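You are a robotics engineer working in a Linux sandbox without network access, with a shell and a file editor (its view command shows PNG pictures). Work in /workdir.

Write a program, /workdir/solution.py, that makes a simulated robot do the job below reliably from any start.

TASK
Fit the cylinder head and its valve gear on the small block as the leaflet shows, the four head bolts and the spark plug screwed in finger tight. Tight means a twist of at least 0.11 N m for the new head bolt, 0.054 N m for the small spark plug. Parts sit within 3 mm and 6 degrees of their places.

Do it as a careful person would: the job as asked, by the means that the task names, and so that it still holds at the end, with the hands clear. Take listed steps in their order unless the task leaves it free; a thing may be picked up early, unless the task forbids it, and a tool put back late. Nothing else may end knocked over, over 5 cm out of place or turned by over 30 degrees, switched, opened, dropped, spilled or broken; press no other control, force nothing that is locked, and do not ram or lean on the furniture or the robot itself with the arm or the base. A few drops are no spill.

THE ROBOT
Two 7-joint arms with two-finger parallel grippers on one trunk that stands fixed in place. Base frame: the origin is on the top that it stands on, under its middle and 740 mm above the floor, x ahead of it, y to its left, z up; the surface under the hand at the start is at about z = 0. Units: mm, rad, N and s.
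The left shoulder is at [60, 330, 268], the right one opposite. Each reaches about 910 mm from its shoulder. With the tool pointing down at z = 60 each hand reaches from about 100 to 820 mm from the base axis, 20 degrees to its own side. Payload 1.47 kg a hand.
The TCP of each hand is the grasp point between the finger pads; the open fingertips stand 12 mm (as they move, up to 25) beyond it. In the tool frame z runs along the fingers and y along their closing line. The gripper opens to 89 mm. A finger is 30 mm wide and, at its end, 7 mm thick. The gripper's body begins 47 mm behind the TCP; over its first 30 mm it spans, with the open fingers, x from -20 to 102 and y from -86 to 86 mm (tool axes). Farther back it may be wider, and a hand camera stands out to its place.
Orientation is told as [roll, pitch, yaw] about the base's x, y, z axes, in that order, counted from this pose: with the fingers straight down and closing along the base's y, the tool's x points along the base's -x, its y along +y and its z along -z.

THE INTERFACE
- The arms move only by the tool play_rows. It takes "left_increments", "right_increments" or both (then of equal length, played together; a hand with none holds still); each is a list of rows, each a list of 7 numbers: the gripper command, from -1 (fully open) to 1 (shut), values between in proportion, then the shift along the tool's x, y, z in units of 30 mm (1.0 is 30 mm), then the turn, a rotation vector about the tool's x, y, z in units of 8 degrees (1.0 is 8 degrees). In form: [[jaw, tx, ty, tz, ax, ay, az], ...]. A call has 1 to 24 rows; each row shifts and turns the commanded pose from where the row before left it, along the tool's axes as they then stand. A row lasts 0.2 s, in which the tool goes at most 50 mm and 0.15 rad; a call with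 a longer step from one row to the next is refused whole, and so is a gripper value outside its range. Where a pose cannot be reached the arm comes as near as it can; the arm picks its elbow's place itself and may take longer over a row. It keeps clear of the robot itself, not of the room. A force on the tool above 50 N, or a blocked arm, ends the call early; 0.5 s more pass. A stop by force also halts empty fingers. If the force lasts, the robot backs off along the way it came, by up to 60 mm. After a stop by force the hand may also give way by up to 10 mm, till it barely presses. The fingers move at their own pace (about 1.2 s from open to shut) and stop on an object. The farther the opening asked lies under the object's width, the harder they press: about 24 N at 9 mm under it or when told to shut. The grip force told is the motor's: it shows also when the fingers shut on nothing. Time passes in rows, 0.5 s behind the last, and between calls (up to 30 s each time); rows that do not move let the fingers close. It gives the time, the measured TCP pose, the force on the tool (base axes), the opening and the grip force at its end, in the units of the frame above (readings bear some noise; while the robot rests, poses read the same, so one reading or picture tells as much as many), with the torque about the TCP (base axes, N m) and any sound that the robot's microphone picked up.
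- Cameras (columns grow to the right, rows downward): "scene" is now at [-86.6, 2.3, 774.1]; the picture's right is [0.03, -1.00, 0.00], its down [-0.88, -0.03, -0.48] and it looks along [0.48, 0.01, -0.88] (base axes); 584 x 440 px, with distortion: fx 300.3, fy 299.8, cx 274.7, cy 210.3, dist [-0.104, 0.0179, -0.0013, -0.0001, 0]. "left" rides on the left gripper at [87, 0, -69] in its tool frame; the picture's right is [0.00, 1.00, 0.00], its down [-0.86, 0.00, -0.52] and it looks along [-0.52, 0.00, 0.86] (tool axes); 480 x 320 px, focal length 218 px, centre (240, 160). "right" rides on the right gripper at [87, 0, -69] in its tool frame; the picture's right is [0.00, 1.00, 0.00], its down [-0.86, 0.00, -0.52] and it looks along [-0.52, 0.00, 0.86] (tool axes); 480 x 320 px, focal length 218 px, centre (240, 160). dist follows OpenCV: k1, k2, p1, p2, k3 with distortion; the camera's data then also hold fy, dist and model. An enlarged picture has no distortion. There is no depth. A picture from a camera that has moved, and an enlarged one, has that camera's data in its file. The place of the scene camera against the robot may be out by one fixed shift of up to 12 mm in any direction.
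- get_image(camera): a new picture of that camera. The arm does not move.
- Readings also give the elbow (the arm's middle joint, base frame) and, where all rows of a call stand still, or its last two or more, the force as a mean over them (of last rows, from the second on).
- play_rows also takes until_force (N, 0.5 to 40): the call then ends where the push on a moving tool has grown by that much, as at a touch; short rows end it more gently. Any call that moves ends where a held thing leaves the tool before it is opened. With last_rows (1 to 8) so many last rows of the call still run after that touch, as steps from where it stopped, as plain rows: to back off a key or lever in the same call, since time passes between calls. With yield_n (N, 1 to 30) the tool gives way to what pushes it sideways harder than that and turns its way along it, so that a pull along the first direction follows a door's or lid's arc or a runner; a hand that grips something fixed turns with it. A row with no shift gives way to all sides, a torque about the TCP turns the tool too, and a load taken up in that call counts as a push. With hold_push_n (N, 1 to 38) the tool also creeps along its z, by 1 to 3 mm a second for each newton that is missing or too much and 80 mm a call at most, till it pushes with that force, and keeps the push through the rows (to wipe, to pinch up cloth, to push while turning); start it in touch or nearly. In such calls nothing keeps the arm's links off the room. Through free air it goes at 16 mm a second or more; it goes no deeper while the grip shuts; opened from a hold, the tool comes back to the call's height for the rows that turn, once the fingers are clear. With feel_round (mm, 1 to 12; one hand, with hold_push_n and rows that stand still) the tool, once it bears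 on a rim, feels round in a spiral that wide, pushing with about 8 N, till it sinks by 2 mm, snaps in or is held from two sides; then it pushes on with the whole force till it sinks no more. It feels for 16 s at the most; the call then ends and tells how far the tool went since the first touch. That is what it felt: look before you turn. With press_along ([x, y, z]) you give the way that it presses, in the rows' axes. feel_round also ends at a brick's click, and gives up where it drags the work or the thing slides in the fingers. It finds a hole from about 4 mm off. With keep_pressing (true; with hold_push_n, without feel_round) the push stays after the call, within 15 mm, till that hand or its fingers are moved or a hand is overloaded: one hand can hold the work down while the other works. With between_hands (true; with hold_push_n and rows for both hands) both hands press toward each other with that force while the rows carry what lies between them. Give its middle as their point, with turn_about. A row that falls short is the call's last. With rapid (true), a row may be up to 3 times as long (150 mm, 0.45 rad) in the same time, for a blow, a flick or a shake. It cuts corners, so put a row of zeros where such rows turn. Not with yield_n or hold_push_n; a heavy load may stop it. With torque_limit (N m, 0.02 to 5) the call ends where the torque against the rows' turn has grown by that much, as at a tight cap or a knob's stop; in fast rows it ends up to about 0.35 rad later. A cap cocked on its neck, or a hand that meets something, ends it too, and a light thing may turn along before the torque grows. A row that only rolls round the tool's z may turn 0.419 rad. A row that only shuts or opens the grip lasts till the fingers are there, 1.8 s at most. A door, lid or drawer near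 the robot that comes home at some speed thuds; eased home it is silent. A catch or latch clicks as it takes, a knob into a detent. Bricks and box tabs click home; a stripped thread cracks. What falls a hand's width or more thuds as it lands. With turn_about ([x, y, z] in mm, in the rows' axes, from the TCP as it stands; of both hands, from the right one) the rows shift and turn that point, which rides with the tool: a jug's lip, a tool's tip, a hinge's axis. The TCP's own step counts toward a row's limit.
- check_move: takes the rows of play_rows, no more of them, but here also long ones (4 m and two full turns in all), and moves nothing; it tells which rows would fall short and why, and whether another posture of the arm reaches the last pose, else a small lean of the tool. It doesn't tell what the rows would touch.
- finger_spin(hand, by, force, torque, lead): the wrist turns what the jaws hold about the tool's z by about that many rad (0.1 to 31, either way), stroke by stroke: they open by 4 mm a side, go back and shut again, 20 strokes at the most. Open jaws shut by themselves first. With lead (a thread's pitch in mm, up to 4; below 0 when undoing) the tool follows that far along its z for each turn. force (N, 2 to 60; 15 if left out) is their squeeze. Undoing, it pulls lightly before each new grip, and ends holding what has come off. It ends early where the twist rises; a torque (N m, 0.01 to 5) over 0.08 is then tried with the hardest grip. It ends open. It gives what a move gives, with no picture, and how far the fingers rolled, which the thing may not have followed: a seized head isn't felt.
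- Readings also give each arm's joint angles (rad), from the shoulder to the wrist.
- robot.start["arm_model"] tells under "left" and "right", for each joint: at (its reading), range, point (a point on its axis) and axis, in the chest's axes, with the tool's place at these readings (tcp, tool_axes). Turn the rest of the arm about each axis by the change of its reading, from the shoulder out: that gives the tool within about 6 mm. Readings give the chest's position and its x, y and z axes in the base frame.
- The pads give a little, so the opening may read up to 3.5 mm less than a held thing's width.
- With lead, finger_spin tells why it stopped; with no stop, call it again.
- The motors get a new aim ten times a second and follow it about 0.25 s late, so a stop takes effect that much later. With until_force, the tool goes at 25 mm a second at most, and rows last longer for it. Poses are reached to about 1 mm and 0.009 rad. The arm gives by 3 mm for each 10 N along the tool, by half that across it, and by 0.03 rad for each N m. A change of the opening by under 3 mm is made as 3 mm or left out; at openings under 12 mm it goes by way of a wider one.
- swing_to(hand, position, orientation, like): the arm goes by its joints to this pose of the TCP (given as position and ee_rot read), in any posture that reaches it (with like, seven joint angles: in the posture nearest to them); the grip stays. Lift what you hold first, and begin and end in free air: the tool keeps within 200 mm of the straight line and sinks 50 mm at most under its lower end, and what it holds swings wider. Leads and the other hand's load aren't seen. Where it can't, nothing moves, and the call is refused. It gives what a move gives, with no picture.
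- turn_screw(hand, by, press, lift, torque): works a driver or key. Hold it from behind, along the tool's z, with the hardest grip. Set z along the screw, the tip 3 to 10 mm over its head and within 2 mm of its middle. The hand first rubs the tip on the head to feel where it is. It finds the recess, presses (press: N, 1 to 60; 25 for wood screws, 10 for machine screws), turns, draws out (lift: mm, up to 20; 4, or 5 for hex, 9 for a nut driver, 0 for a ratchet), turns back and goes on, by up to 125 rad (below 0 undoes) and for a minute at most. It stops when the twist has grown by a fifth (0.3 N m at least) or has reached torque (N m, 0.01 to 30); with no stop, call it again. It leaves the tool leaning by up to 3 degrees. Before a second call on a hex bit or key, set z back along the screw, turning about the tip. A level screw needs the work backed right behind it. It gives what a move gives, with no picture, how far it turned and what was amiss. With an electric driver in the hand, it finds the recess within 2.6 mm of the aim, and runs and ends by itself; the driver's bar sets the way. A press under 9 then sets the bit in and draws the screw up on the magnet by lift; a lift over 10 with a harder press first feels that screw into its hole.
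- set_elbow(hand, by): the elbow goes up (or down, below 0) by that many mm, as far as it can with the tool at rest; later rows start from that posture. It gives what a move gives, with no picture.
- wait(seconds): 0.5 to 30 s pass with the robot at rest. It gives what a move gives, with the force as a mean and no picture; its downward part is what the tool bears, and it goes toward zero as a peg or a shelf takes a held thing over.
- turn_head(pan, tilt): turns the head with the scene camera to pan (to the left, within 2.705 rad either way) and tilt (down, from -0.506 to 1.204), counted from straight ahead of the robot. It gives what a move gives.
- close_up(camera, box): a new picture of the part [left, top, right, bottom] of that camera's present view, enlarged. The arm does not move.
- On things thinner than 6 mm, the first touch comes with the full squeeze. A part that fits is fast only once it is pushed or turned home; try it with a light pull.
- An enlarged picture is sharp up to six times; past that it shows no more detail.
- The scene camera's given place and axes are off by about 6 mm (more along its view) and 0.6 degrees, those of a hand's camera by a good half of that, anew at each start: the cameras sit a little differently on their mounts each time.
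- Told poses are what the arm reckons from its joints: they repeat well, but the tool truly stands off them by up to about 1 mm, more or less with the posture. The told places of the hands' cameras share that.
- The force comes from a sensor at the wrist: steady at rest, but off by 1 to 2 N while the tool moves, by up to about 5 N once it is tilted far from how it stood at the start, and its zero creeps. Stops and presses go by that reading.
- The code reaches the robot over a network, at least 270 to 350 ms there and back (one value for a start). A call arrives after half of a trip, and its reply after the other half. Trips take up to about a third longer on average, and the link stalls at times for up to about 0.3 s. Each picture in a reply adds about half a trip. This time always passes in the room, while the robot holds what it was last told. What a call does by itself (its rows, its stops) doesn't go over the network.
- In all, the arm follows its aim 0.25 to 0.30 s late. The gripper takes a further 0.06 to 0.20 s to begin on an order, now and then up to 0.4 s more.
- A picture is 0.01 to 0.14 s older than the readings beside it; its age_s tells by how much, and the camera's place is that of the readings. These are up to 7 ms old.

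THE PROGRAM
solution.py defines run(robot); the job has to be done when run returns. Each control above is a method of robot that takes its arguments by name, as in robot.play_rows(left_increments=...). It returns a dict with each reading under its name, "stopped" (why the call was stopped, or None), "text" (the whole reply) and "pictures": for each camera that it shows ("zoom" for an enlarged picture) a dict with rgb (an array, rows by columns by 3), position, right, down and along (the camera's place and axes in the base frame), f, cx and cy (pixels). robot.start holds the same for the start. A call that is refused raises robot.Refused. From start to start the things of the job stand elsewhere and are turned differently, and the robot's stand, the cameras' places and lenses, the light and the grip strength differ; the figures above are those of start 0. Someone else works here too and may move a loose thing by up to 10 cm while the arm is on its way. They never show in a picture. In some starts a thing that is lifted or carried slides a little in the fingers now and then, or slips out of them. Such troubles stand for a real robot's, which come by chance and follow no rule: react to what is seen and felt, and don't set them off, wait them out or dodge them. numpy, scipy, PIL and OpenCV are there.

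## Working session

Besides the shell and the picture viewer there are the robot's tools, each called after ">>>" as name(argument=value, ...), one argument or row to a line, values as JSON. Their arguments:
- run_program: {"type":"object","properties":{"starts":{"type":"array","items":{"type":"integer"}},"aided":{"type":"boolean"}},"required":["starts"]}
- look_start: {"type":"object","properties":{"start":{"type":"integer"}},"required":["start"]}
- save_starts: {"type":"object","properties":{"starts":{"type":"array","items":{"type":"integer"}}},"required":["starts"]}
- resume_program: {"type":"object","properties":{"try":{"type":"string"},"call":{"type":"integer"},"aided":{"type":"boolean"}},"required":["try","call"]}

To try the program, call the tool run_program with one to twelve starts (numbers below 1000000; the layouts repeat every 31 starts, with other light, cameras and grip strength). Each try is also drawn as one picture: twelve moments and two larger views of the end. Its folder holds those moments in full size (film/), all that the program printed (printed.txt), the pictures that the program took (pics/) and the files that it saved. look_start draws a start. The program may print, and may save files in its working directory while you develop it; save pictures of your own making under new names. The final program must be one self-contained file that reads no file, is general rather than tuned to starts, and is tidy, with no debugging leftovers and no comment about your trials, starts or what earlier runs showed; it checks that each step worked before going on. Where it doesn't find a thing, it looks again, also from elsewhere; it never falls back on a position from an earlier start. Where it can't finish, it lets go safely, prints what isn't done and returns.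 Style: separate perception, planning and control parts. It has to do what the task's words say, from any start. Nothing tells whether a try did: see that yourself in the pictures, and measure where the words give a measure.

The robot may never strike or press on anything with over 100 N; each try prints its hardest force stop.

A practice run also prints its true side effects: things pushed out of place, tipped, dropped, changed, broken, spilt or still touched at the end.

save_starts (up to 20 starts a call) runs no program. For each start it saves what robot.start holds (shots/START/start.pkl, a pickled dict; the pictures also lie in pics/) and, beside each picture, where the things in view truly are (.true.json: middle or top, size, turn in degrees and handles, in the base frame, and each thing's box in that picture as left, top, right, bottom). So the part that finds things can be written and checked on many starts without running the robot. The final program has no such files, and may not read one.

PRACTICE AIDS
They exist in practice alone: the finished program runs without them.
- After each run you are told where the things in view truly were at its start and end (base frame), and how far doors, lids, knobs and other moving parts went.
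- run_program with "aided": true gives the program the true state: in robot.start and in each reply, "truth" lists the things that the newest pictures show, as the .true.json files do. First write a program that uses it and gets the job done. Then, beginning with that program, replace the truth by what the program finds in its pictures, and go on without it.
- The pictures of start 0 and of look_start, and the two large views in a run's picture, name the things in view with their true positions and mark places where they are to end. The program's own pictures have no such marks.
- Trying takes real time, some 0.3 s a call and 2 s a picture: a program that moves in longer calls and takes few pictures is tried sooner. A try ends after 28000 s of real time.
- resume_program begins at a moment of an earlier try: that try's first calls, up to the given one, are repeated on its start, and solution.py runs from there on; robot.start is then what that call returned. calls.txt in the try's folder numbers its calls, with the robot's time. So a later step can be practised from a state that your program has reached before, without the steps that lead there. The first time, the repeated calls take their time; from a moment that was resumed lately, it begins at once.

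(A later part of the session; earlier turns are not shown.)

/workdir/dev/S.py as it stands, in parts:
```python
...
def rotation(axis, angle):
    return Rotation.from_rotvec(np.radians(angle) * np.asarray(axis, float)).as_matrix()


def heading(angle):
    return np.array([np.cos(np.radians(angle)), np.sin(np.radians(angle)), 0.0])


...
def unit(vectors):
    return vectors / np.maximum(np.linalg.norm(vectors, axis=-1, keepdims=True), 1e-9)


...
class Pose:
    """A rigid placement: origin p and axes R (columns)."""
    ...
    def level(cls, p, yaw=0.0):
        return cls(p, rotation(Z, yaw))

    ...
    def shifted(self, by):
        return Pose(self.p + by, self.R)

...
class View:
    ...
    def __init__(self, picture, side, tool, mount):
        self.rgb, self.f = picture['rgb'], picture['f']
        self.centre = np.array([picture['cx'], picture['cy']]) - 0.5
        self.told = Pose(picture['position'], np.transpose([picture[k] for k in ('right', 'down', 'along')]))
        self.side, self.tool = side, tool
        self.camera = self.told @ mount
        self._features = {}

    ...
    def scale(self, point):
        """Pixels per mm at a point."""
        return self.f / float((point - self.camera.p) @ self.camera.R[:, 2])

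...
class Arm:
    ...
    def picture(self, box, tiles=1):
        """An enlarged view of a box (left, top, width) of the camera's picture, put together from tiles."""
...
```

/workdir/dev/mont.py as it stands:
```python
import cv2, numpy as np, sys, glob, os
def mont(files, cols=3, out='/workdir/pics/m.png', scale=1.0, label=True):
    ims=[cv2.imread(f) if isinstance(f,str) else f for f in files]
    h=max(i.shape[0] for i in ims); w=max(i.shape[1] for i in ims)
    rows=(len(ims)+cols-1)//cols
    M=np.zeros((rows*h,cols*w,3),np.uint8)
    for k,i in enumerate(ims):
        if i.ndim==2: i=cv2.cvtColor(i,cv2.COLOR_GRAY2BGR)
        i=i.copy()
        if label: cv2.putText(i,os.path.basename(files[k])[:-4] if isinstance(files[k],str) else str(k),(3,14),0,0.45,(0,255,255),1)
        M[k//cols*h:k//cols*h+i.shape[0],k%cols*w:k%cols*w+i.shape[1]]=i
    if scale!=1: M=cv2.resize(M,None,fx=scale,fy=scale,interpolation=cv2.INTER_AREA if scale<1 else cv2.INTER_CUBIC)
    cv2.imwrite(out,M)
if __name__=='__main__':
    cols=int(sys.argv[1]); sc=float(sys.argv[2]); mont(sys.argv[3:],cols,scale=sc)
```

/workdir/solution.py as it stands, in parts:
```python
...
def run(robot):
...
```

View /workdir/pics/m.png

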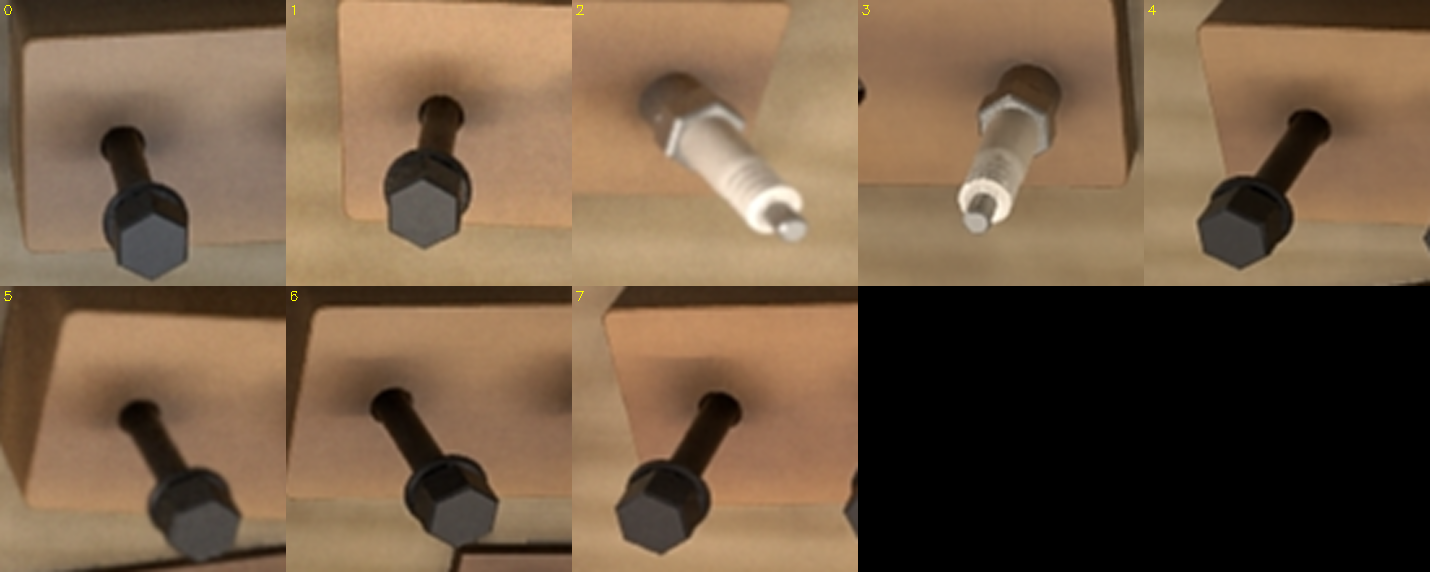

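```bash
cd /workdir; cat > src/b1_kit.py <<'E'


def line(a, b, facing=Z):
    """Rows of (point, tangent, normal of the face that has to be seen) along an edge."""
    a, b = np.array(a, float), np.array(b, float)
    count = max(2, int(np.linalg.norm(b - a) / 2))
    return np.array([[a + share * (b - a), unit(b - a), facing] for share in (np.arange(count) + 0.5) / count])


def ring(centre, radius, facing=Z, foot=False):
    """A circle on a face; with `foot`, one that shows only on the near side of a round wall."""
    across = np.cross(facing, Y)
    angles = np.linspace(0, 2 * np.pi, int(np.clip(5 * radius, 24, 64)), endpoint=False)[:, None]
    outward = np.cos(angles) * across + np.sin(angles) * Y
    normals = outward if foot else np.broadcast_to(facing, outward.shape)
    return np.stack([centre + radius * outward, np.cross(facing, outward), normals], 1)


def border(x, y, z, corner=0.5):
    """The sides of a level rectangle that spans these ranges, without its rounded corners."""
    return np.vstack([line((x[0] + corner, at, z), (x[1] - corner, at, z)) for at in y]
                     + [line((at, y[0] + corner, z), (at, y[1] - corner, z)) for at in x])


def hexagon(z, radius):
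    """A level hexagon with corners on the y axis."""
    corners = [radius * heading(angle) + z * Z for angle in range(30, 391, 60)]
    return np.vstack([line(a, b) for a, b in zip(corners, corners[1:])])


def box(x, y, z):
    return np.transpose([x, y, z]).astype(float)


def post(radius, low, high):
    return box((-radius, radius), (-radius, radius), (low, high))


def corners_of(boxes):
    picks = np.array(list(np.ndindex(2, 2, 2)))
    return np.asarray(boxes)[..., picks, np.arange(3)]


@dataclass(eq=False)
class Kind:
    """A kind of part in its own frame: z is up and 0 at the foot when the part is fitted."""
    name: str
    count: int
    material: str
    boxes: list                                 # its bulk
    edges: list                                 # its sharp edges
    rods: list = field(default_factory=list)    # its round walls, as (one end, other end, radius)
    period: float = 0.0                         # the turn about z that leaves it alike; 0 for any
    stand: float = 0.0                          # the height of the rack that it is laid out on
    laid_out: tuple = (Pose(),)                 # its usual poses over the bench

    def __post_init__(self):
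        self.boxes, self.edges = np.array(self.boxes), np.vstack(self.edges)
        self.corners = corners_of(self.boxes).reshape(-1, 3)
        self.middle = (self.corners.min(0) + self.corners.max(0)) / 2
        self.radius = float(np.linalg.norm(self.corners - self.middle, axis=1).max())


DECK = 80.0
BOLT_HOLES = [(-38, 20), (38, -20), (38, 20), (-38, -20)]
DOWEL_HOLES = [(-45, 35), (24, -35)]
BORES = [(-14, 0), (14, 0)]
PLUG_HOLE = (0, -27)
TOWERS = [(-46.75, -29.25), (29.25, 46.75)]
SHAFT_STEPS = [(-49, -46.5, 10.3), (-46.5, -25, 8), (-25, -23.5, 10.3), (-23.5, -16.5, 6.5), (-6, 12, 6.5),
               (22, 29, 6.5), (29, 31, 10.3), (31, 52, 8), (52, 55, 10.3)]

BLOCK = Kind(
    'block', 1, 'blue', [box((-98, 98), (-64, 64), (0, 6)), box((-62, 62), (-47, 47), (6, DECK))],
    [border((-59, 59), (-44, 44), DECK, 6), ring((0, 0, DECK), 26)]
    + [ring((*at, DECK), 5.1) for at in BOLT_HOLES] + [ring((*at, DECK), 5.5) for at in DOWEL_HOLES],
    period=360)
DOWEL = Kind('dowel', 2, 'steel', [post(5, 0, 24)], [ring(24 * Z, 3.9), ring(0 * Z, 3.9, -Z)], [(1.5 * Z, 22.5 * Z, 5)])
GASKET = Kind(
    'gasket', 1, 'orange', [box((-59, 59), (-44, 44), (0, 2))],
    [border((-59, 59), (-44, 44), 2, 6), ring(2 * Z, 26)]
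    + [ring((*at, 2), 5.1) for at in BOLT_HOLES] + [ring((*at, 2), 6) for at in DOWEL_HOLES],
    period=360, stand=14, laid_out=(Pose(14 * Z),))
HEAD = Kind(
    'head', 1, 'steel',
    [box((-59, 59), (-44, 44), (0, 20)), box((-29.25, 29.25), (-15, 15), (20, 31))]
    + [box(x, y, (20, 46)) for x in TOWERS for y in ((-28, -8), (8, 28))]
    + [box(x, (-8, 8), (20, 38)) for x in TOWERS],
    [border((-59, 59), (-44, 44), 20, 6), ring((*PLUG_HOLE, 20), 5.4)]
    + [ring((*at, 20), 6) for at in DOWEL_HOLES] + [ring((*at, 31), 11.9) for at in BORES]
    + [ring((*at, 46), 5.1) for at in BOLT_HOLES] + [border(x, y, 46) for x in TOWERS for y in ((-28, -8), (8, 28))],
    period=360)
SPRING = Kind('spring', 2, 'blue', [post(8.5, 0, 22)],
              [ring(21 * Z, 8.5), ring(21 * Z, 6), ring(Z, 8.5, -Z)], [(Z, 21 * Z, 8.5)])
TAPPET = Kind('tappet', 2, 'steel', [post(11, 0, 16.5)], [ring(16.5 * Z, 10.4)], [(Z, 15.5 * Z, 11)])
CAMSHAFT = Kind(
    'camshaft', 1, 'steel', [box((-55, -49), (-23, 23), (-23, 23)), box((-49, 55), (-10.3, 10.3), (-10.3, 10.3))],
    [ring(-55 * X, 22, -X), ring(-49 * X, 22, X), ring(55 * X, 10.3, X)]
    + [ring(x * X, 10.3, X, foot=True) for x in (-25, -23.5, 29, 31, 52, 55)],
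    [(a * X, b * X, radius) for a, b, radius in SHAFT_STEPS],
    period=360, stand=27, laid_out=(Pose(16.6 * Z, rotation(Y, 7.3)), Pose(26 * Z)))
CAP = Kind('cap', 2, 'steel', [box((-8.75, 8.75), (-28, 28), (0, 14))],
           [border((-8.75, 8.75), (-28, 28), 14), ring((0, -20, 14), 5.1), ring((0, 20, 14), 5.1)], period=180)
WASHER = Kind('washer', 4, 'brass', [post(9, 0, 3)], [ring(3 * Z, 9), ring(3 * Z, 5)],
              stand=14, laid_out=(Pose(14 * Z),))
BOLT = Kind('bolt', 4, 'steel', [post(8, 73, 85), post(4, 0, 73)],
            [hexagon(85, 8.05), ring(75 * Z, 9), ring(0 * Z, 3.6, foot=True)], [(2 * Z, 72 * Z, 4)],
            period=60, stand=42, laid_out=(Pose(6 * Z),))
PLUG = Kind('plug', 1, 'steel', [post(5, 32, 74), post(8, 12, 32), post(5, 0, 12)],
            [ring(74 * Z, 2.3), ring(64 * Z, 5)], [(34 * Z, 63 * Z, 5.2), (65 * Z, 73 * Z, 2.6), (13 * Z, 23 * Z, 8)],
            stand=18, laid_out=(Pose(6 * Z),))
LOOSE_KINDS = (HEAD, GASKET, CAMSHAFT, CAP, BOLT, PLUG, WASHER, TAPPET, SPRING, DOWEL)


@dataclass(eq=False)
class Part:
    kind: Kind
    pose: Pose

    @property
    def middle(self):
        return self.pose(self.kind.middle)

    def outline(self, eye):
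        """Points and tangents of the edges and round walls that face an eye."""
        own_eye = self.pose.inverse()(eye)
        rows = [self.kind.edges]
        for a, b, radius in self.kind.rods:
            across = np.cross(b - a, own_eye - a)
            if np.linalg.norm(across) > 0.2 * np.linalg.norm(b - a) * np.linalg.norm(own_eye - a):
                rows += [line(a + aside, b + aside, unit(own_eye - a)) for aside in radius * unit(np.array([across, -across]))]
        points, tangents, normals = np.vstack(rows).transpose(1, 0, 2)
        seen = (unit(own_eye - points) * normals).sum(1) > 0.1
        return self.pose(points[seen]), tangents[seen] @ self.pose.R.T

    def hides(self, points, eye):
        """Which points lie behind this part's bulk, or well inside it."""
        inverse = self.pose.inverse()
        starts = inverse(points)[:, None, None]
        ways = unit(inverse(eye) - starts)
        meets = (self.kind.boxes + [[0.3], [-0.3]] - starts) / np.where(np.abs(ways) < 1e-6, 1e-6, ways)
        enters, leaves = meets.min(2).max(2), meets.max(2).min(2)
        return ((leaves > enters) & ((enters > 0.5) | (leaves > 4) & (enters < -4))).any(1)

    def holds(self, point, margin=0.0):
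        own = self.pose.inverse()(point)
        return bool(((own > self.kind.boxes[:, 0] - margin) & (own < self.kind.boxes[:, 1] + margin)).all(1).any())
E
cat > src/c1_view.py <<'E'


# ----------------------------------------------------------------------------------------------
# Perception: pictures
# ----------------------------------------------------------------------------------------------

@dataclass
class Camera:
    """What is learnt about a hand's camera on this run."""
    mount: Pose = Pose()        # its true place, counted from its told place
    wood: np.ndarray = None     # the bench's hue as it sees it


class View:
    """An enlarged picture with its pinhole camera."""

    def __init__(self, picture, camera, tool):
        self.rgb, self.f = picture['rgb'], picture['f']
        self.centre = np.array([picture['cx'], picture['cy']]) - 0.5
        self.told = Pose(picture['position'], np.transpose([picture[k] for k in ('right', 'down', 'along')]))
        self.camera, self.tool = camera, tool
        self._fields = {}

    @property
    def eye(self):
        return self.told @ self.camera.mount

    def project(self, points):
        eye = self.eye
        q = (np.asarray(points, float) - eye.p) @ eye.R
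        return self.centre + self.f * q[..., :2] / np.maximum(q[..., 2:], 1.0)

    def scale(self, point):
        """Pixels per mm at a point."""
        eye = self.eye
        return self.f / max(1.0, float((point - eye.p) @ eye.R[:, 2]))

    def inside(self, pixels, margin=2.0):
        height, width = self.rgb.shape[:2]
        return ((pixels >= margin) & (pixels <= [width - 1 - margin, height - 1 - margin])).all(-1)

    def shows(self, point, radius=0.0):
        """Whether the ball round a point lies in the picture; with a radius below 0, whether it touches it."""
        return bool(self.inside(self.project(point), radius * self.scale(point)))

    def sample(self, image, pixels):
        pixels = np.asarray(pixels, np.float32)
        return cv2.remap(image, pixels[..., 0], pixels[..., 1], cv2.INTER_LINEAR, borderMode=cv2.BORDER_REPLICATE)

    def smooth(self, blur):
        return cv2.GaussianBlur(self.rgb.astype(np.float32), (0, 0), blur)

    def colours(self):
        """Logarithmic brightness, and the hue as red against blue and as red and blue against green."""
        red, green, blue = cv2.split(np.log(self.smooth(1.2) + 6))
        return (red + green + blue) / 3, cv2.merge([red - blue, (red + blue) / 2 - green])

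    def material(self, name):
        """The pixels that have a material's colour."""
        if name not in self._fields:
            light, hue = self.colours()
            warm, purple = cv2.split(hue - self.camera.wood.astype(np.float32))
            self._fields.update(
                bench=(np.hypot(warm / 0.17, purple / 0.03) < 1) & (light > 3.4),
                rack=(warm > -0.08) & (purple > 0.025),
                steel=(warm < -0.15) & (warm > -0.6) & (purple > 0),
                blue=(warm < -0.6) & (light > 3),
                orange=warm > 0.45,
                brass=(purple < -0.06) & (warm > -0.25) & (light > 4.5))
        return self._fields[name]

    def edge_field(self, blur):
        """Per pixel the doubled direction of the colour's slope, of length near 1 on a clear edge."""
        blur = max(1.0, round(2 * blur) / 2)
        if blur not in self._fields:
            image = self.smooth(blur)
            gx, gy = cv2.Sobel(image, -1, 1, 0, scale=blur / 8), cv2.Sobel(image, -1, 0, 1, scale=blur / 8)
            xx, yy, xy = (gx * gx).sum(2), (gy * gy).sum(2), (gx * gy).sum(2)
            weight = xx + yy + (0.035 * (image.mean(2) + 25)) ** 2
            self._fields[blur] = cv2.merge([(xx - yy) / weight, 2 * xy / weight]).astype(np.float16)
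        return self._fields[blur].astype(np.float32)


def bench_hue(views):
    """The commonest hue of the well lit pixels."""
    hues = np.vstack([hue[::4, ::4][light[::4, ::4] > 3.8] for light, hue in (view.colours() for view in views)])
    common = np.median(hues, 0)
    for radius in (0.2, 0.1, 0.08):
        common = np.median(hues[np.linalg.norm(hues - common, axis=1) < radius], 0)
    return common


class Grid:
    """Square cells over a rectangle of the bench; arrays on it are indexed [y, x]."""

    def __init__(self, low, high, pitch):
        self.low, self.pitch = np.array(low[:2], float), pitch
        self.shape = tuple(int(count) for count in np.ceil((np.array(high[:2]) - self.low) / pitch)[::-1])

    def cells(self, points):
        return (np.asarray(points)[..., :2] - self.low) / self.pitch

    def place(self, cells):
        return self.low + self.pitch * np.asarray(cells, float)

    def read(self, array, points):
        column, row = np.moveaxis(np.clip(self.cells(points).round().astype(int), 0, np.array(self.shape[::-1]) - 1), -1, 0)
        return array[row, column]

    def fill(self, array, points, value):
        """Paints the convex hull of the points."""
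        hull = cv2.convexHull((16 * self.cells(points)).round().astype(np.int32))
        return cv2.fillConvexPoly(array, hull, float(value), shift=4)

    def flatten(self, view, image, z):
        """An image of a view as it lies on the plane at height z; 0 where the view does not reach."""
        eye = view.eye
        lens = np.array([[view.f, 0, view.centre[0]], [0, view.f, view.centre[1]], [0, 0, 1]])
        plane = np.transpose([self.pitch * X, self.pitch * Y, [*self.low, z] - eye.p])
        return cv2.warpPerspective(image.astype(np.float32), lens @ eye.R.T @ plane, self.shape[::-1],
                                   flags=cv2.INTER_LINEAR | cv2.WARP_INVERSE_MAP)
E
cat > src/c2_fit.py <<'E'


# ----------------------------------------------------------------------------------------------
# Perception: fitting a part's model to the edges in pictures
# ----------------------------------------------------------------------------------------------

def visible_edges(part, view, others):
    """The part's edge points that the view shows, with their pixels and their normals in the picture."""
    eye = view.eye.p
    points, tangents = part.outline(eye)
    pixels = view.project(points)
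    seen = view.inside(pixels)
    for other in (part, *others):
        if seen.any() and np.linalg.norm(np.cross(other.middle - eye, unit(part.middle - eye))) < (
                other.kind.radius + part.kind.radius):
            seen[seen] = ~other.hides(points[seen], eye)
    along = unit(view.project(points[seen] + 0.1 * tangents[seen]) - pixels[seen])
    return points[seen], pixels[seen], along @ [[0, 1], [-1, 0]]


def agreement(part, views, others=(), shifts=np.zeros((1, 3)), blur=0.4):
    """For each shift of the part, how well the pictures' edges run along the model's: about 0 to 1."""
    total, count = np.zeros(len(shifts)), 0
    for view in views:
        points, pixels, normals = visible_edges(part, view, others)
        if len(points):
            doubled = np.stack([normals[:, 0] ** 2 - normals[:, 1] ** 2, 2 * normals[:, 0] * normals[:, 1]], 1)
            found = view.sample(view.edge_field(blur * view.scale(part.middle)), view.project(points + shifts[:, None]))
            total, count = total + (found * doubled).sum((1, 2)), count + len(points)
    return total / max(count, 0.3 * len(part.kind.edges), 12)


def align(part, views, others, reach, turns=(0,)):
    """The best of the level shifts within reach and of these turns, with its agreement."""
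    pitch = max(0.7, reach / 12)
    steps = pitch * np.arange(-int(reach / pitch), int(reach / pitch) + 1)
    shifts = np.array([[x, y, 0] for x in steps for y in steps if np.hypot(x, y) <= reach])
    results = []
    for turn in turns:
        turned = part.pose.turned(Z, turn, part.middle)
        scores = agreement(Part(part.kind, turned), views, others, shifts, 0.8 * pitch)
        results.append((scores.max(), Part(part.kind, turned.shifted(shifts[scores.argmax()]))))
    return max(results, key=lambda result: result[0])


@dataclass
class Matches:
    """Model points, in the part's own frame, and the edges found for them in one view."""
    view: View
    points: np.ndarray
    pixels: np.ndarray
    normals: np.ndarray
    weights: np.ndarray

    def misses(self, pose):
        """By how many mm each model point misses its edge, weighted."""
        return ((self.view.project(pose(self.points)) - self.pixels) * self.normals).sum(1) * self.weights


def match_edges(part, view, others, reach):
    """Looks across each visible model edge, as far as `reach`, for the clearest step in colour."""
    points, pixels, normals = visible_edges(part, view, others)
    if not len(points):
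        return None
    scale = view.scale(part.middle)
    span = max(2.5, reach * scale)
    offsets = np.linspace(-span, span, 21)
    pitch = offsets[1] - offsets[0]
    profiles = view.sample(view.smooth(max(0.8, span / 6)), pixels[:, None] + offsets[:, None] * normals[:, None])
    slopes = np.linalg.norm(np.gradient(profiles, axis=1), axis=2) / (profiles.mean((1, 2)) + 25)[:, None]
    rows, best = np.arange(len(points)), (slopes * (1 - 0.6 * (offsets / span) ** 2)).argmax(1).clip(1, 19)
    before, peak, after = (slopes[rows, best + step] for step in (-1, 0, 1))
    between = np.clip((after - before) / np.maximum(2 * (2 * peak - before - after), 1e-6), -1, 1)
    found = pixels + (offsets[best] + between * pitch)[:, None] * normals
    strength = peak / pitch * max(1.0, span / 6)
    weights = strength / np.hypot(strength, 0.04) * (peak >= 0.97 * np.maximum(before, after)) * view.inside(found)
    return Matches(view, part.pose.inverse()(points), found, normals, weights / scale)


def moved(pose, about, freedoms, amounts):
    """The pose after so many steps of each freedom; a freedom is a shift and a turn about a point."""
    twist = np.asarray(amounts) @ freedoms
    return pose.turned(twist[3:], 1, about).shifted(twist[:3])


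def freedoms_of(shifts=(), turns=()):
    """Ways to move, each as long as the move that is to be expected along it."""
    return np.array([[*shift, 0, 0, 0] for shift in shifts] + [[0, 0, 0, *turn] for turn in turns], float)


def level_freedoms(part):
    spins = part.kind.period > 0 or part.pose.tilt > 30
    return freedoms_of((3 * X, 3 * Y), [6 * Z] if spins else [])


def refine(part, views, others=(), freedoms=None, reaches=(1.6, 1.0, 0.6), about=None):
    """Moves the part along its freedoms until its edges lie on those in the views."""
    freedoms = level_freedoms(part) if freedoms is None else freedoms
    start, about, amounts = part.pose, part.middle if about is None else about, np.zeros(len(freedoms))
    for reach in reaches:
        matches = [found for found in (match_edges(part, view, others, reach) for view in views) if found]

        def misses(trial):
            pose = moved(start, about, freedoms, trial)
            return np.concatenate([found.misses(pose) for found in matches] + [0.3 * trial])

        amounts = least_squares(misses, amounts, loss='cauchy', f_scale=reach / 4, diff_step=None, max_nfev=12).x
        part = Part(part.kind, moved(start, about, freedoms, amounts))
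    return part


def best_views(views, part, count=4):
    """The views that show a part, the steepest first."""
    showing = [view for view in views if view.shows(part.middle, -part.kind.radius / 2)]
    return sorted(showing, key=lambda view: -unit(view.eye.p - part.middle)[2])[:count]


def turns_within(part, span):
    if part.kind.period == 0 and part.pose.tilt < 30:
        return (0,)
    half = np.ptp(part.pose(part.kind.corners)[:, :2], axis=0).max() / 2
    count = int(np.ceil(span / np.degrees(1.8 / half)))
    return np.linspace(-span, span, 2 * count + 1)


def locate(part, views, others=(), reach=6.0, turn=6.0):
    """Finds a part near where it is thought to be. Gives the agreement and the part as found."""
    _, part = align(part, views, others, reach, turns_within(part, turn))
    part = refine(part, views, others)
    return float(agreement(part, views, others)[0]), part
E
cat > src/c3_search.py <<'E'


# ----------------------------------------------------------------------------------------------
# Perception: searching the bench
# ----------------------------------------------------------------------------------------------

def blanked(view, parts):
    """1 where a view shows none of these parts, else 0."""
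    free = np.ones(view.rgb.shape[:2], np.uint8)
    for part in parts:
        if view.shows(part.middle, -part.kind.radius):
            for bulk in part.kind.boxes + [[-1], [1]]:
                pixels = view.project(part.pose(corners_of(bulk)))
                cv2.fillConvexPoly(free, cv2.convexHull(pixels.round().astype(np.int32)), 0)
    return free


def material_map(grid, views, material, z, known=()):
    """The share of the views that see a material at each cell of a plane, and how many views see the cell."""
    hits = seen = 0
    for view in views:
        free = blanked(view, [part for part in known if material in (part.kind.material, 'steel', 'bench')])
        both = grid.flatten(view, cv2.merge([free * view.material(material), free]), z)
        hits, seen = hits + both[..., 0], seen + both[..., 1]
    return hits / np.maximum(seen, 0.5), seen


def likely_places(kind, lying, views, grid, known, count):
    """Where a patch of the kind's colour has the size and shape that it has in this pose."""
    corners = lying(corners_of(kind.boxes))
    shown = corners[:1] if kind is not CAMSHAFT else corners
    z = lying(kind.middle)[2] if kind is CAMSHAFT else shown[..., 2].max()
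    share, _ = material_map(grid, views, kind.material, z, known)
    half = grid.pitch * np.ceil(np.linalg.norm(shown[..., :2], axis=-1).max() / grid.pitch + 4)
    stamp = Grid([-half] * 2, [half + grid.pitch / 2] * 2, grid.pitch)
    period = kind.period if lying.tilt < 30 else 360
    yaws = np.arange(0, 1 if period <= 60 else 360 if period == 360 and kind is CAMSHAFT or lying.tilt > 30 else 180, 10)
    scores = []
    for yaw in yaws:
        inner = np.zeros(stamp.shape, np.float32)
        for points in shown:
            stamp.fill(inner, points @ rotation(Z, yaw).T, 1)
        rim = cv2.dilate(inner, np.ones((7, 7))) - inner
        scores.append(cv2.filter2D(share, -1, inner / inner.sum() - 0.7 * rim / rim.sum()))
    best, best_yaw = np.max(scores, 0), yaws[np.argmax(scores, 0)]
    window = 2 * int(np.ptp(shown[..., :2].reshape(-1, 2), axis=0).min() / 2 / grid.pitch + 1) + 1
    rows, columns = np.nonzero((best == ndimage.maximum_filter(best, window)) & (best > 0.15))
    order = np.argsort(-best[rows, columns])[:count]
    return [Part(kind, Pose.level([*grid.place((column, row)), 0], best_yaw[row, column]) @ lying)
            for row, column in zip(rows[order], columns[order])]


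def search(kind, views, grid, known, count, poses=None):
    """The parts of a kind that the views show, apart from those known, each with its agreement, the best first."""
    results = []
    for lying in poses or kind.laid_out:
        for guess in likely_places(kind, lying, views, grid, known, 2 * count + 3):
            near = best_views(views, guess)
            flips = (0, 180) if kind.period == 360 and kind is not CAMSHAFT else (0,)
            for flip in flips if near else ():
                part = Part(kind, guess.pose.turned(Z, flip, guess.middle))
                results.append(locate(part, near, known, 5 + kind.radius / 16, 30 if kind.period == 60 else 8))
    found = []
    for score, part in sorted(results, key=lambda result: -result[0]):
        if not any(other.holds(part.middle) or part.holds(other.middle) for other in [*known, *(p for _, p in found)]):
            found.append((score, part))
    return found
E
cat > dev/data.py <<'E'
import sys,pickle,glob,os,importlib.util,time,numpy as np,cv2
sys.path.insert(0,'/workdir/dev')
from mont import mont
def build(tail=None,out='/workdir/dev/S.py'):
    src=''.join(open(f).read() for f in sorted(glob.glob('/workdir/src/*.py')))
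    if tail: src+=open(tail).read()
    open(out,'w').write(src)
if __name__=='__main__':
    build(sys.argv[1] if len(sys.argv)>1 else None,'/workdir/solution.py'); sys.exit()
build()
import S
np.set_printoptions(precision=2,suppress=True,linewidth=160)
def mkviews(d,cams):
    out=[]; H,W=d['rgb'].shape[:2]; R=d['told']['R']
    for r in range(0,H,320):
        for c in range(0,W,480):
            v=S.View(dict(rgb=np.ascontiguousarray(d['rgb'][r:r+320,c:c+480]),f=d['f'],cx=d['centre'][0]+.5-c,cy=d['centre'][1]+.5-r,position=d['told']['p'],right=R[:,0],down=R[:,1],along=R[:,2]),cams[d['side']],S.Pose(**d['tool']))
            v.side=d['side']; out.append(v)
    return out
def load(start):
    f=sorted(glob.glob(f'/workdir/runs/01[89]_start{start}/data.pkl'))[-1]; d=pickle.load(open(f,'rb'))
    cams={s:S.Camera() for s in ('left','right')}
    for k in ('views','cal'): d[k]=[v for x in d[k] for v in mkviews(x,cams)]
    for s in cams: cams[s].wood=S.bench_hue([v for v in d['views'] if v.side==s])
    d['cams']=cams; d['dir']=os.path.dirname(f); return d
def bgr(v): return np.ascontiguousarray(v.rgb[:,:,::-1])
def overlay(v,part,others=(),size=300,margin=1.25):
    c=v.project(part.middle); r=part.kind.radius*v.scale(part.middle)*margin; k=size/2/r
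    M=np.array([[k,0,size/2-k*c[0]],[0,k,size/2-k*c[1]]]); im=cv2.warpAffine(bgr(v),M,(size,size),flags=cv2.INTER_CUBIC)
    _,px,_=S.visible_edges(part,v,others)
    for p in px@M[:,:2].T+M[:,2]: cv2.circle(im,tuple(int(x) for x in np.round(p*8)),7,(0,255,0),-1,cv2.LINE_AA,3)
    return im
E
cat > dev/t5.py <<'E'
import sys; sys.path.insert(0,'/workdir/dev')
from data import *
G=S.Grid((0,-780),(720,780),2.); ims=[]
for s in map(int,sys.argv[1:]):
    d=load(s); t=time.time()
    r=S.search(S.BLOCK,d['views'],G,[],1)
    print(s,[(round(sc,2),p.pose.p[:2].round(1),round(p.pose.yaw,1)) for sc,p in r[:2]],d['C'].round(),round(time.time()-t,1))
    b=r[0][1]; ims.append(overlay(S.best_views(d['views'],b)[0],b))
mont(ims,4)
E
python3 dev/t5.py 0 1 2 3 4 5 6 7 8 9 10 11
```

```text
0 [(0.8, array([332.5, -17.9]), -90.4)] [334. -17.  80.] 1.4
1 [(0.8, array([332.2, -19.4]), -90.2)] [359. -25.  80.] 1.3
2 [(0.98, array([336.5, 182.8]), -89.9)] [339. 180.  80.] 0.8
3 [(0.82, array([338.2,  26.7]), -90.1)] [340.  25.  80.] 1.3
4 [(0.69, array([286. , -71.8]), -90.0)] [287. -68.  80.] 1.3
5 [(0.98, array([232.4, 225.1]), -90.2)] [245. 225.  80.] 1.0
6 [(0.74, array([286.2, 131.1]), -89.5)] [284. 131.  80.] 1.5
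7 [(0.94, array([283. , 229.7]), -89.9)] [286. 228.  80.] 1.3
8 [(0.96, array([335.3, -22.2]), -90.2)] [339. -23.  80.] 1.2
9 [(0.41, array([285.6, 132.9]), -90.4)] [318.  76.  80.] 1.4
10 [(0.84, array([ 331.7, -218.7]), -89.7)] [ 339. -220.   80.] 1.1
11 [(0.32, array([ 348. , -115.6]), 86.0)] [ 349. -123.   80.] 0.9
```

```bash
cd /workdir; cat > dev/t5.py <<'E'
import sys; sys.path.insert(0,'/workdir/dev')
from data import *
G=S.Grid((0,-780),(720,780),2.); ims=[]
for s in map(int,sys.argv[1:]):
    d=load(s); t=time.time()
    print([(p.pose.p[:2],round(p.pose.yaw)) for p in S.likely_places(S.BLOCK,S.Pose(),d['views'],G,[],3)])
    r=S.search(S.BLOCK,d['views'],G,[],1)
    b=r[0][1]; ims+=[overlay(v,b,margin=.9) for v in S.best_views(d['views'],b,3)]
    m,_=S.material_map(G,d['views'],'blue',6); c=G.cells(b.pose.p).astype(int); ims.append(cv2.resize((m[c[1]-75:c[1]+75,c[0]-75:c[0]+75]*255).astype(np.uint8),(300,300)))
mont(ims,4)
E
python3 dev/t5.py 9 11 1
```

```text
[(array([288., 132.]), 90)]
[(array([ 354., -118.]), 90)]
[(array([336., -18.]), 90)]
```

View /workdir/pics/m.png

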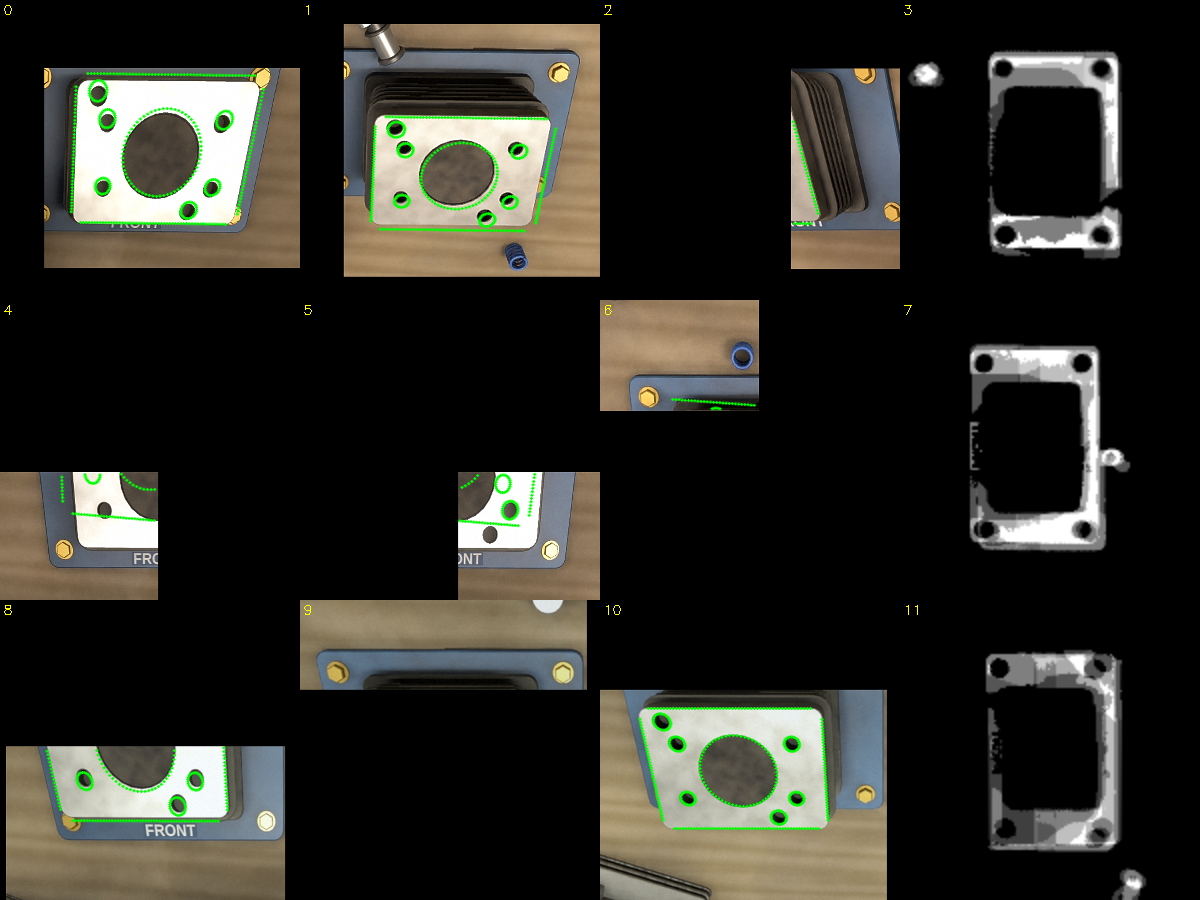

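```bash
cd /workdir; python3 - <<'E'
import json,glob,collections
sz=collections.defaultdict(lambda:collections.defaultdict(set))
for s in range(21):
  for f in glob.glob(f'/workdir/shots/{s}/pics/*.true.json'):
    for t in json.load(open(f))['things']: sz[t['name']][tuple(t['size'])].add(s)
for n,d in sz.items(): print(n,{k:(sorted(v) if len(d)>1 else len(v)) for k,v in d.items()})
import sys; sys.path.insert(0,'dev')
from data import *
for s in (9,0,11,4):
  d=load(s)
  print(s,[(t['name'][-6:],t['size'],t['foot_top_z']) for t in d['truth'] if 'gasket' in t['name'] or 'cylinder' in t['name']])
E
```

```text
head dowel {(10.0, 10.0, 24.0): 21}
head gasket {(118.0, 88.0, 2.0): 21}
small cylinder head {(118.0, 88.0, 46.0): 20}
valve spring {(17.0, 17.0, 22.0): 21}
bucket tappet {(22.0, 22.0, 16.0): 21}
short camshaft {(110.0, 46.0, 46.0): 18}
camshaft cap {(18.0, 56.0, 14.0): 20}
head washer {(18.0, 18.0, 3.0): 21}
new head bolt {(18.0, 18.0, 85.0): 21}
small spark plug {(16.0, 18.0, 74.0): 1}
gasket rest {(96.0, 72.0, 14.0): 1}
9 [('gasket', [118.0, 88.0, 2.0], [14.0, 16.0]), ('r head', [118.0, 88.0, 46.0], [0.0, 46.0])]
0 [('gasket', [118.0, 88.0, 2.0], [14.0, 16.0]), ('r head', [118.0, 88.0, 46.0], [0.0, 46.0])]
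11 [('gasket', [118.0, 88.0, 2.0], [14.0, 16.0]), ('r head', [118.0, 88.0, 46.0], [0.0, 46.0])]
4 [('gasket', [118.0, 88.0, 2.0], [14.0, 16.0]), ('r head', [118.0, 88.0, 46.0], [0.0, 46.0])]
```

```bash
cd /workdir; cat > dev/t6.py <<'E'
import sys; sys.path.insert(0,'/workdir/dev')
from data import *
ims=[]
for s,c in ((9,(285,130)),(0,(335,-20))):
    d=load(s)
    b=S.Part(S.BLOCK,S.Pose.level([*c,0],-90))
    vs=[v for v in d['views'] if v.shows(b.pose([0,0,80]),50)]
    for v in vs[:4]:
        sc,p=S.locate(b,[v],reach=12); p2=S.refine(p,[v],freedoms=S.freedoms_of((3*S.X,3*S.Y,20*S.Z),[6*S.Z]),reaches=(4,3,2,1))
        print(s,v.side,v.told.p,round(sc,2),p.pose.p,p2.pose.p,S.agreement(p2,[v]))
        ims.append(overlay(v,p2,size=380,margin=.85))
mont(ims,4)
E
python3 dev/t6.py
```

```text
9 left [487.7 210.9 437.7] 0.6 [289.35 134.95  -0.  ] [282.18 132.44 -11.04] [0.98]
9 left [307.5 209.9 438.6] 0.56 [284.82 132.96   0.  ] [282.97 131.17 -10.22] [0.97]
0 right [ 486.5 -119.9  439.1] 0.95 [332.71 -17.7    0.  ] [330.78 -16.48  -4.39] [0.98]
```

View /workdir/pics/m.png

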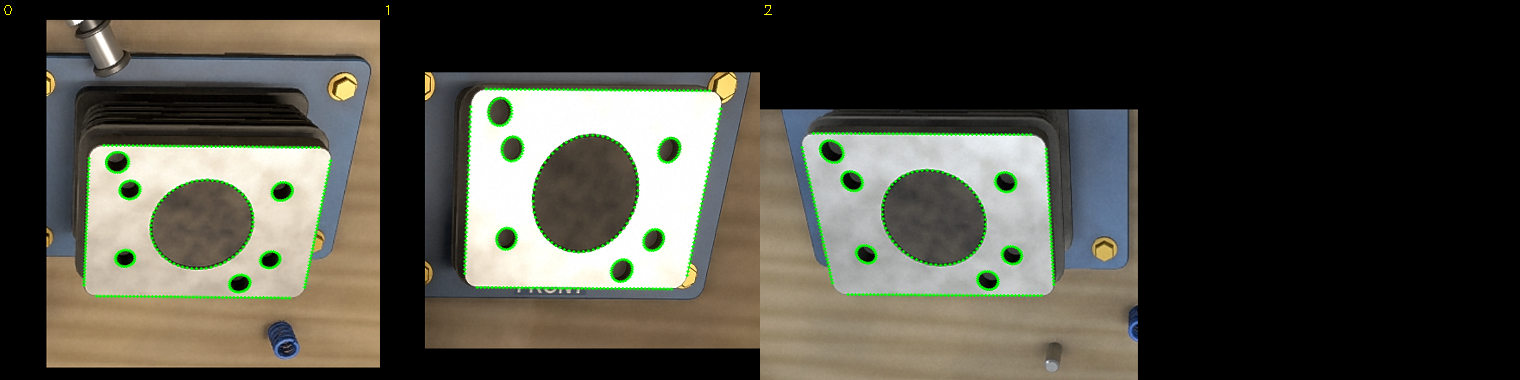

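```bash
cd /workdir; cat > dev/t7.py <<'E'
import sys; sys.path.insert(0,'/workdir/dev')
from data import *
from S import *
TR={0:(335,-20),1:(335,-20),2:(335,180),3:(335,30),4:(285,-70),5:(235,230),6:(285,130),7:(285,230),8:(335,-20),9:(285,130),10:(335,-220),11:(335,-120)}
def cal(views,block,focal,fixz=False):
    cam=views[0].camera; cam.mount=Pose(); f0=[v.f for v in views]
    free=freedoms_of((3*X,3*Y,10*Z),[6*Z]); ms=[]; ps=[]
    for v in views:
        sc,p=locate(block,[v],reach=10,turn=2); p=refine(p,[v],freedoms=free,reaches=(3,2,1,.6))
        if agreement(p,[v])[0]>.7: ms.append(match_edges(p,v,(),.6)); ps.append(p)
    def res(x):
        cam.mount=Pose(x[:3],rotation(x[3:6],1)); pose=Pose.level(block.pose.p+x[6:9]*[1,1,not fixz],block.pose.yaw+x[9])
        for v,f in zip(views,f0): v.f=f*(1+x[10]/100*focal)
        return np.concatenate([m.misses(pose) for m in ms]+[x*1e-3])
    r=least_squares(res,np.zeros(11),loss='cauchy',f_scale=.5); e=res(r.x)
    ind=np.array([refine(Part(BLOCK,Pose.level(block.pose.p+r.x[6:9]*[1,1,not fixz],block.pose.yaw+r.x[9])),[m.view]).pose.p for m in ms])
    for v,f in zip(views,f0): v.f=f
    return f'{len(ms)} rms {e.std():.2f} m {r.x[:6].round(1)} f {r.x[10]*focal:.2f} b {(block.pose.p+r.x[6:9]).round(1)} {block.pose.yaw+r.x[9]:.2f} spread {ind.std(0)[:2]}'
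for s in map(int,sys.argv[1:]):
    d=load(s)
    for side in ('left','right'):
        vs=[v for v in d['cal'] if v.side==side][:6]; b=Part(BLOCK,Pose.level([*TR[s],0],-90))
        for focal in (0,1): print(s,side[0],cal(vs,b,focal))
E
time python3 dev/t7.py 0 2 3 4 8 9 11
```

```text
0 l 6 rms 0.26 m [ -0.8  22.4 -33.    0.4   0.3  -0. ] f 0.00 b [335.  -20.2  44.5] -89.90 spread [0.11 0.09]
0 l 6 rms 0.25 m [ -0.8  27.3 -40.4   0.4   0.3  -0. ] f -0.34 b [335.  -20.2  53.9] -89.88 spread [0.1 0.1]
0 r 6 rms 0.32 m [ 1.2 -3.6  1.8  0.3  0.3 -0. ] f 0.00 b [334.8 -20.   -7.6] -90.25 spread [0.17 0.15]
0 r 6 rms 0.31 m [ 1.2  1.9 -6.5  0.3  0.3 -0.1] f -0.49 b [334.8 -20.    3.3] -90.24 spread [0.18 0.2 ]
2 l 6 rms 0.34 m [  3.1 -59.5 101.7   0.1  -0.2   0.1] f 0.00 b [ 334.9  181.  -116.1] -90.13 spread [0.24 0.12]
2 l 6 rms 0.33 m [  3.1 -55.9  96.4   0.1  -0.2   0.1] f -0.33 b [ 334.9  181.  -109. ] -90.11 spread [0.22 0.11]
2 r 6 rms 0.34 m [ -0.6  15.9 -17.3   0.1  -0.1   0.3] f 0.00 b [335.1 179.6  18.6] -90.08 spread [0.17 0.25]
2 r 6 rms 0.33 m [ -0.6  14.9 -15.1   0.1  -0.1   0.3] f -0.35 b [335.1 179.6  16.8] -90.08 spread [0.18 0.26]
3 l 6 rms 0.34 m [ 0.6 -0.4  2.2 -0.3 -0.6  0.2] f 0.00 b [336.2  28.8  -0.3] -90.09 spread [0.14 0.16]
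3 l 6 rms 0.33 m [ 0.6  4.8 -6.  -0.3 -0.6  0.2] f -0.30 b [336.2  28.8  10. ] -90.08 spread [0.16 0.16]
3 r 6 rms 0.31 m [ -1.   43.5 -71.7  -0.2  -0.1  -0.2] f 0.00 b [335.   30.2  80.7] -89.91 spread [0.14 0.11]
3 r 6 rms 0.30 m [ -1.   47.6 -77.5  -0.2  -0.1  -0.1] f -0.60 b [335.   30.2  89. ] -89.92 spread [0.12 0.11]
4 l 6 rms 0.32 m [ 4.3 -6.   3.1  0.1  0.4  0.1] f 0.00 b [285.  -69.4 -13.5] -90.08 spread [0.16 0.17]
4 l 6 rms 0.32 m [ 4.3 -4.2  0.6  0.1  0.4  0.1] f -0.18 b [285.  -69.5 -10. ] -90.07 spread [0.17 0.17]
4 r 6 rms 0.36 m [ -0.5  12.2 -21.8   0.   -0.2  -0.2] f 0.00 b [284.9 -70.1  19.6] -89.86 spread [0.22 0.19]
4 r 6 rms 0.35 m [ -0.5  14.7 -25.2   0.   -0.2  -0.2] f -0.43 b [284.9 -70.1  24.7] -89.86 spread [0.2  0.19]
8 l 6 rms 0.31 m [ 1.5  1.   6.1 -0.  -0.3  0.2] f 0.00 b [335.8 -19.1   0.4] -89.91 spread [0.14 0.16]
8 l 6 rms 0.30 m [  1.5  27.6 -36.7  -0.   -0.3   0.2] f -0.67 b [335.9 -19.2  52. ] -89.89 spread [0.18 0.12]
8 r 6 rms 0.33 m [  1.  -16.5  26.6  -0.1  -0.4  -0.4] f 0.00 b [334.5 -20.2 -31.5] -89.92 spread [0.19 0.21]
8 r 6 rms 0.32 m [  1.  -16.3  26.7  -0.1  -0.4  -0.4] f -0.30 b [334.5 -20.2 -30.8] -89.92 spread [0.19 0.21]
9 l 3 rms 0.25 m [   0.2 -297.3  484.2   -0.2    0.5   -1.1] f 0.00 b [ 285.7  131.3 -578.3] -88.95 spread [0.03 0.01]
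9 l 3 rms 0.25 m [   0.  -300.3  487.2   -0.2    0.5   -1.1] f 0.44 b [ 285.7  131.3 -583.5] -88.94 spread [0.03 0.02]
9 r 6 rms 0.30 m [ 1.6 -2.2  8.3  0.  -0.3  0. ] f 0.00 b [284.6 130.4  -7.5] -89.88 spread [0.1  0.13]
9 r 6 rms 0.30 m [ 1.6  5.3 -4.4  0.  -0.3  0. ] f 0.12 b [284.5 130.4   7.1] -89.87 spread [0.12 0.15]
11 l 6 rms 0.29 m [   3.3 -157.5  268.7   -0.3    0.4    0.6] f 0.00 b [ 333.7 -121.  -306.9] -90.76 spread [0.14 0.07]
11 l 6 rms 0.28 m [   3.3 -158.6  270.9   -0.3    0.4    0.6] f -0.24 b [ 333.7 -121.  -308.9] -90.76 spread [0.13 0.07]
11 r 6 rms 0.30 m [  -0.8   80.3 -141.3    0.1    0.    -0.1] f 0.00 b [ 334.8 -119.3  157.1] -89.97 spread [0.12 0.11]
11 r 6 rms 0.29 m [  -0.9  115.8 -199.5    0.1    0.    -0. ] f -0.44 b [ 334.9 -119.1  226.1] -89.99 spread [0.15 0.1 ]
real	0m25.116s
user	0m28.699s
sys	0m0.822s
```

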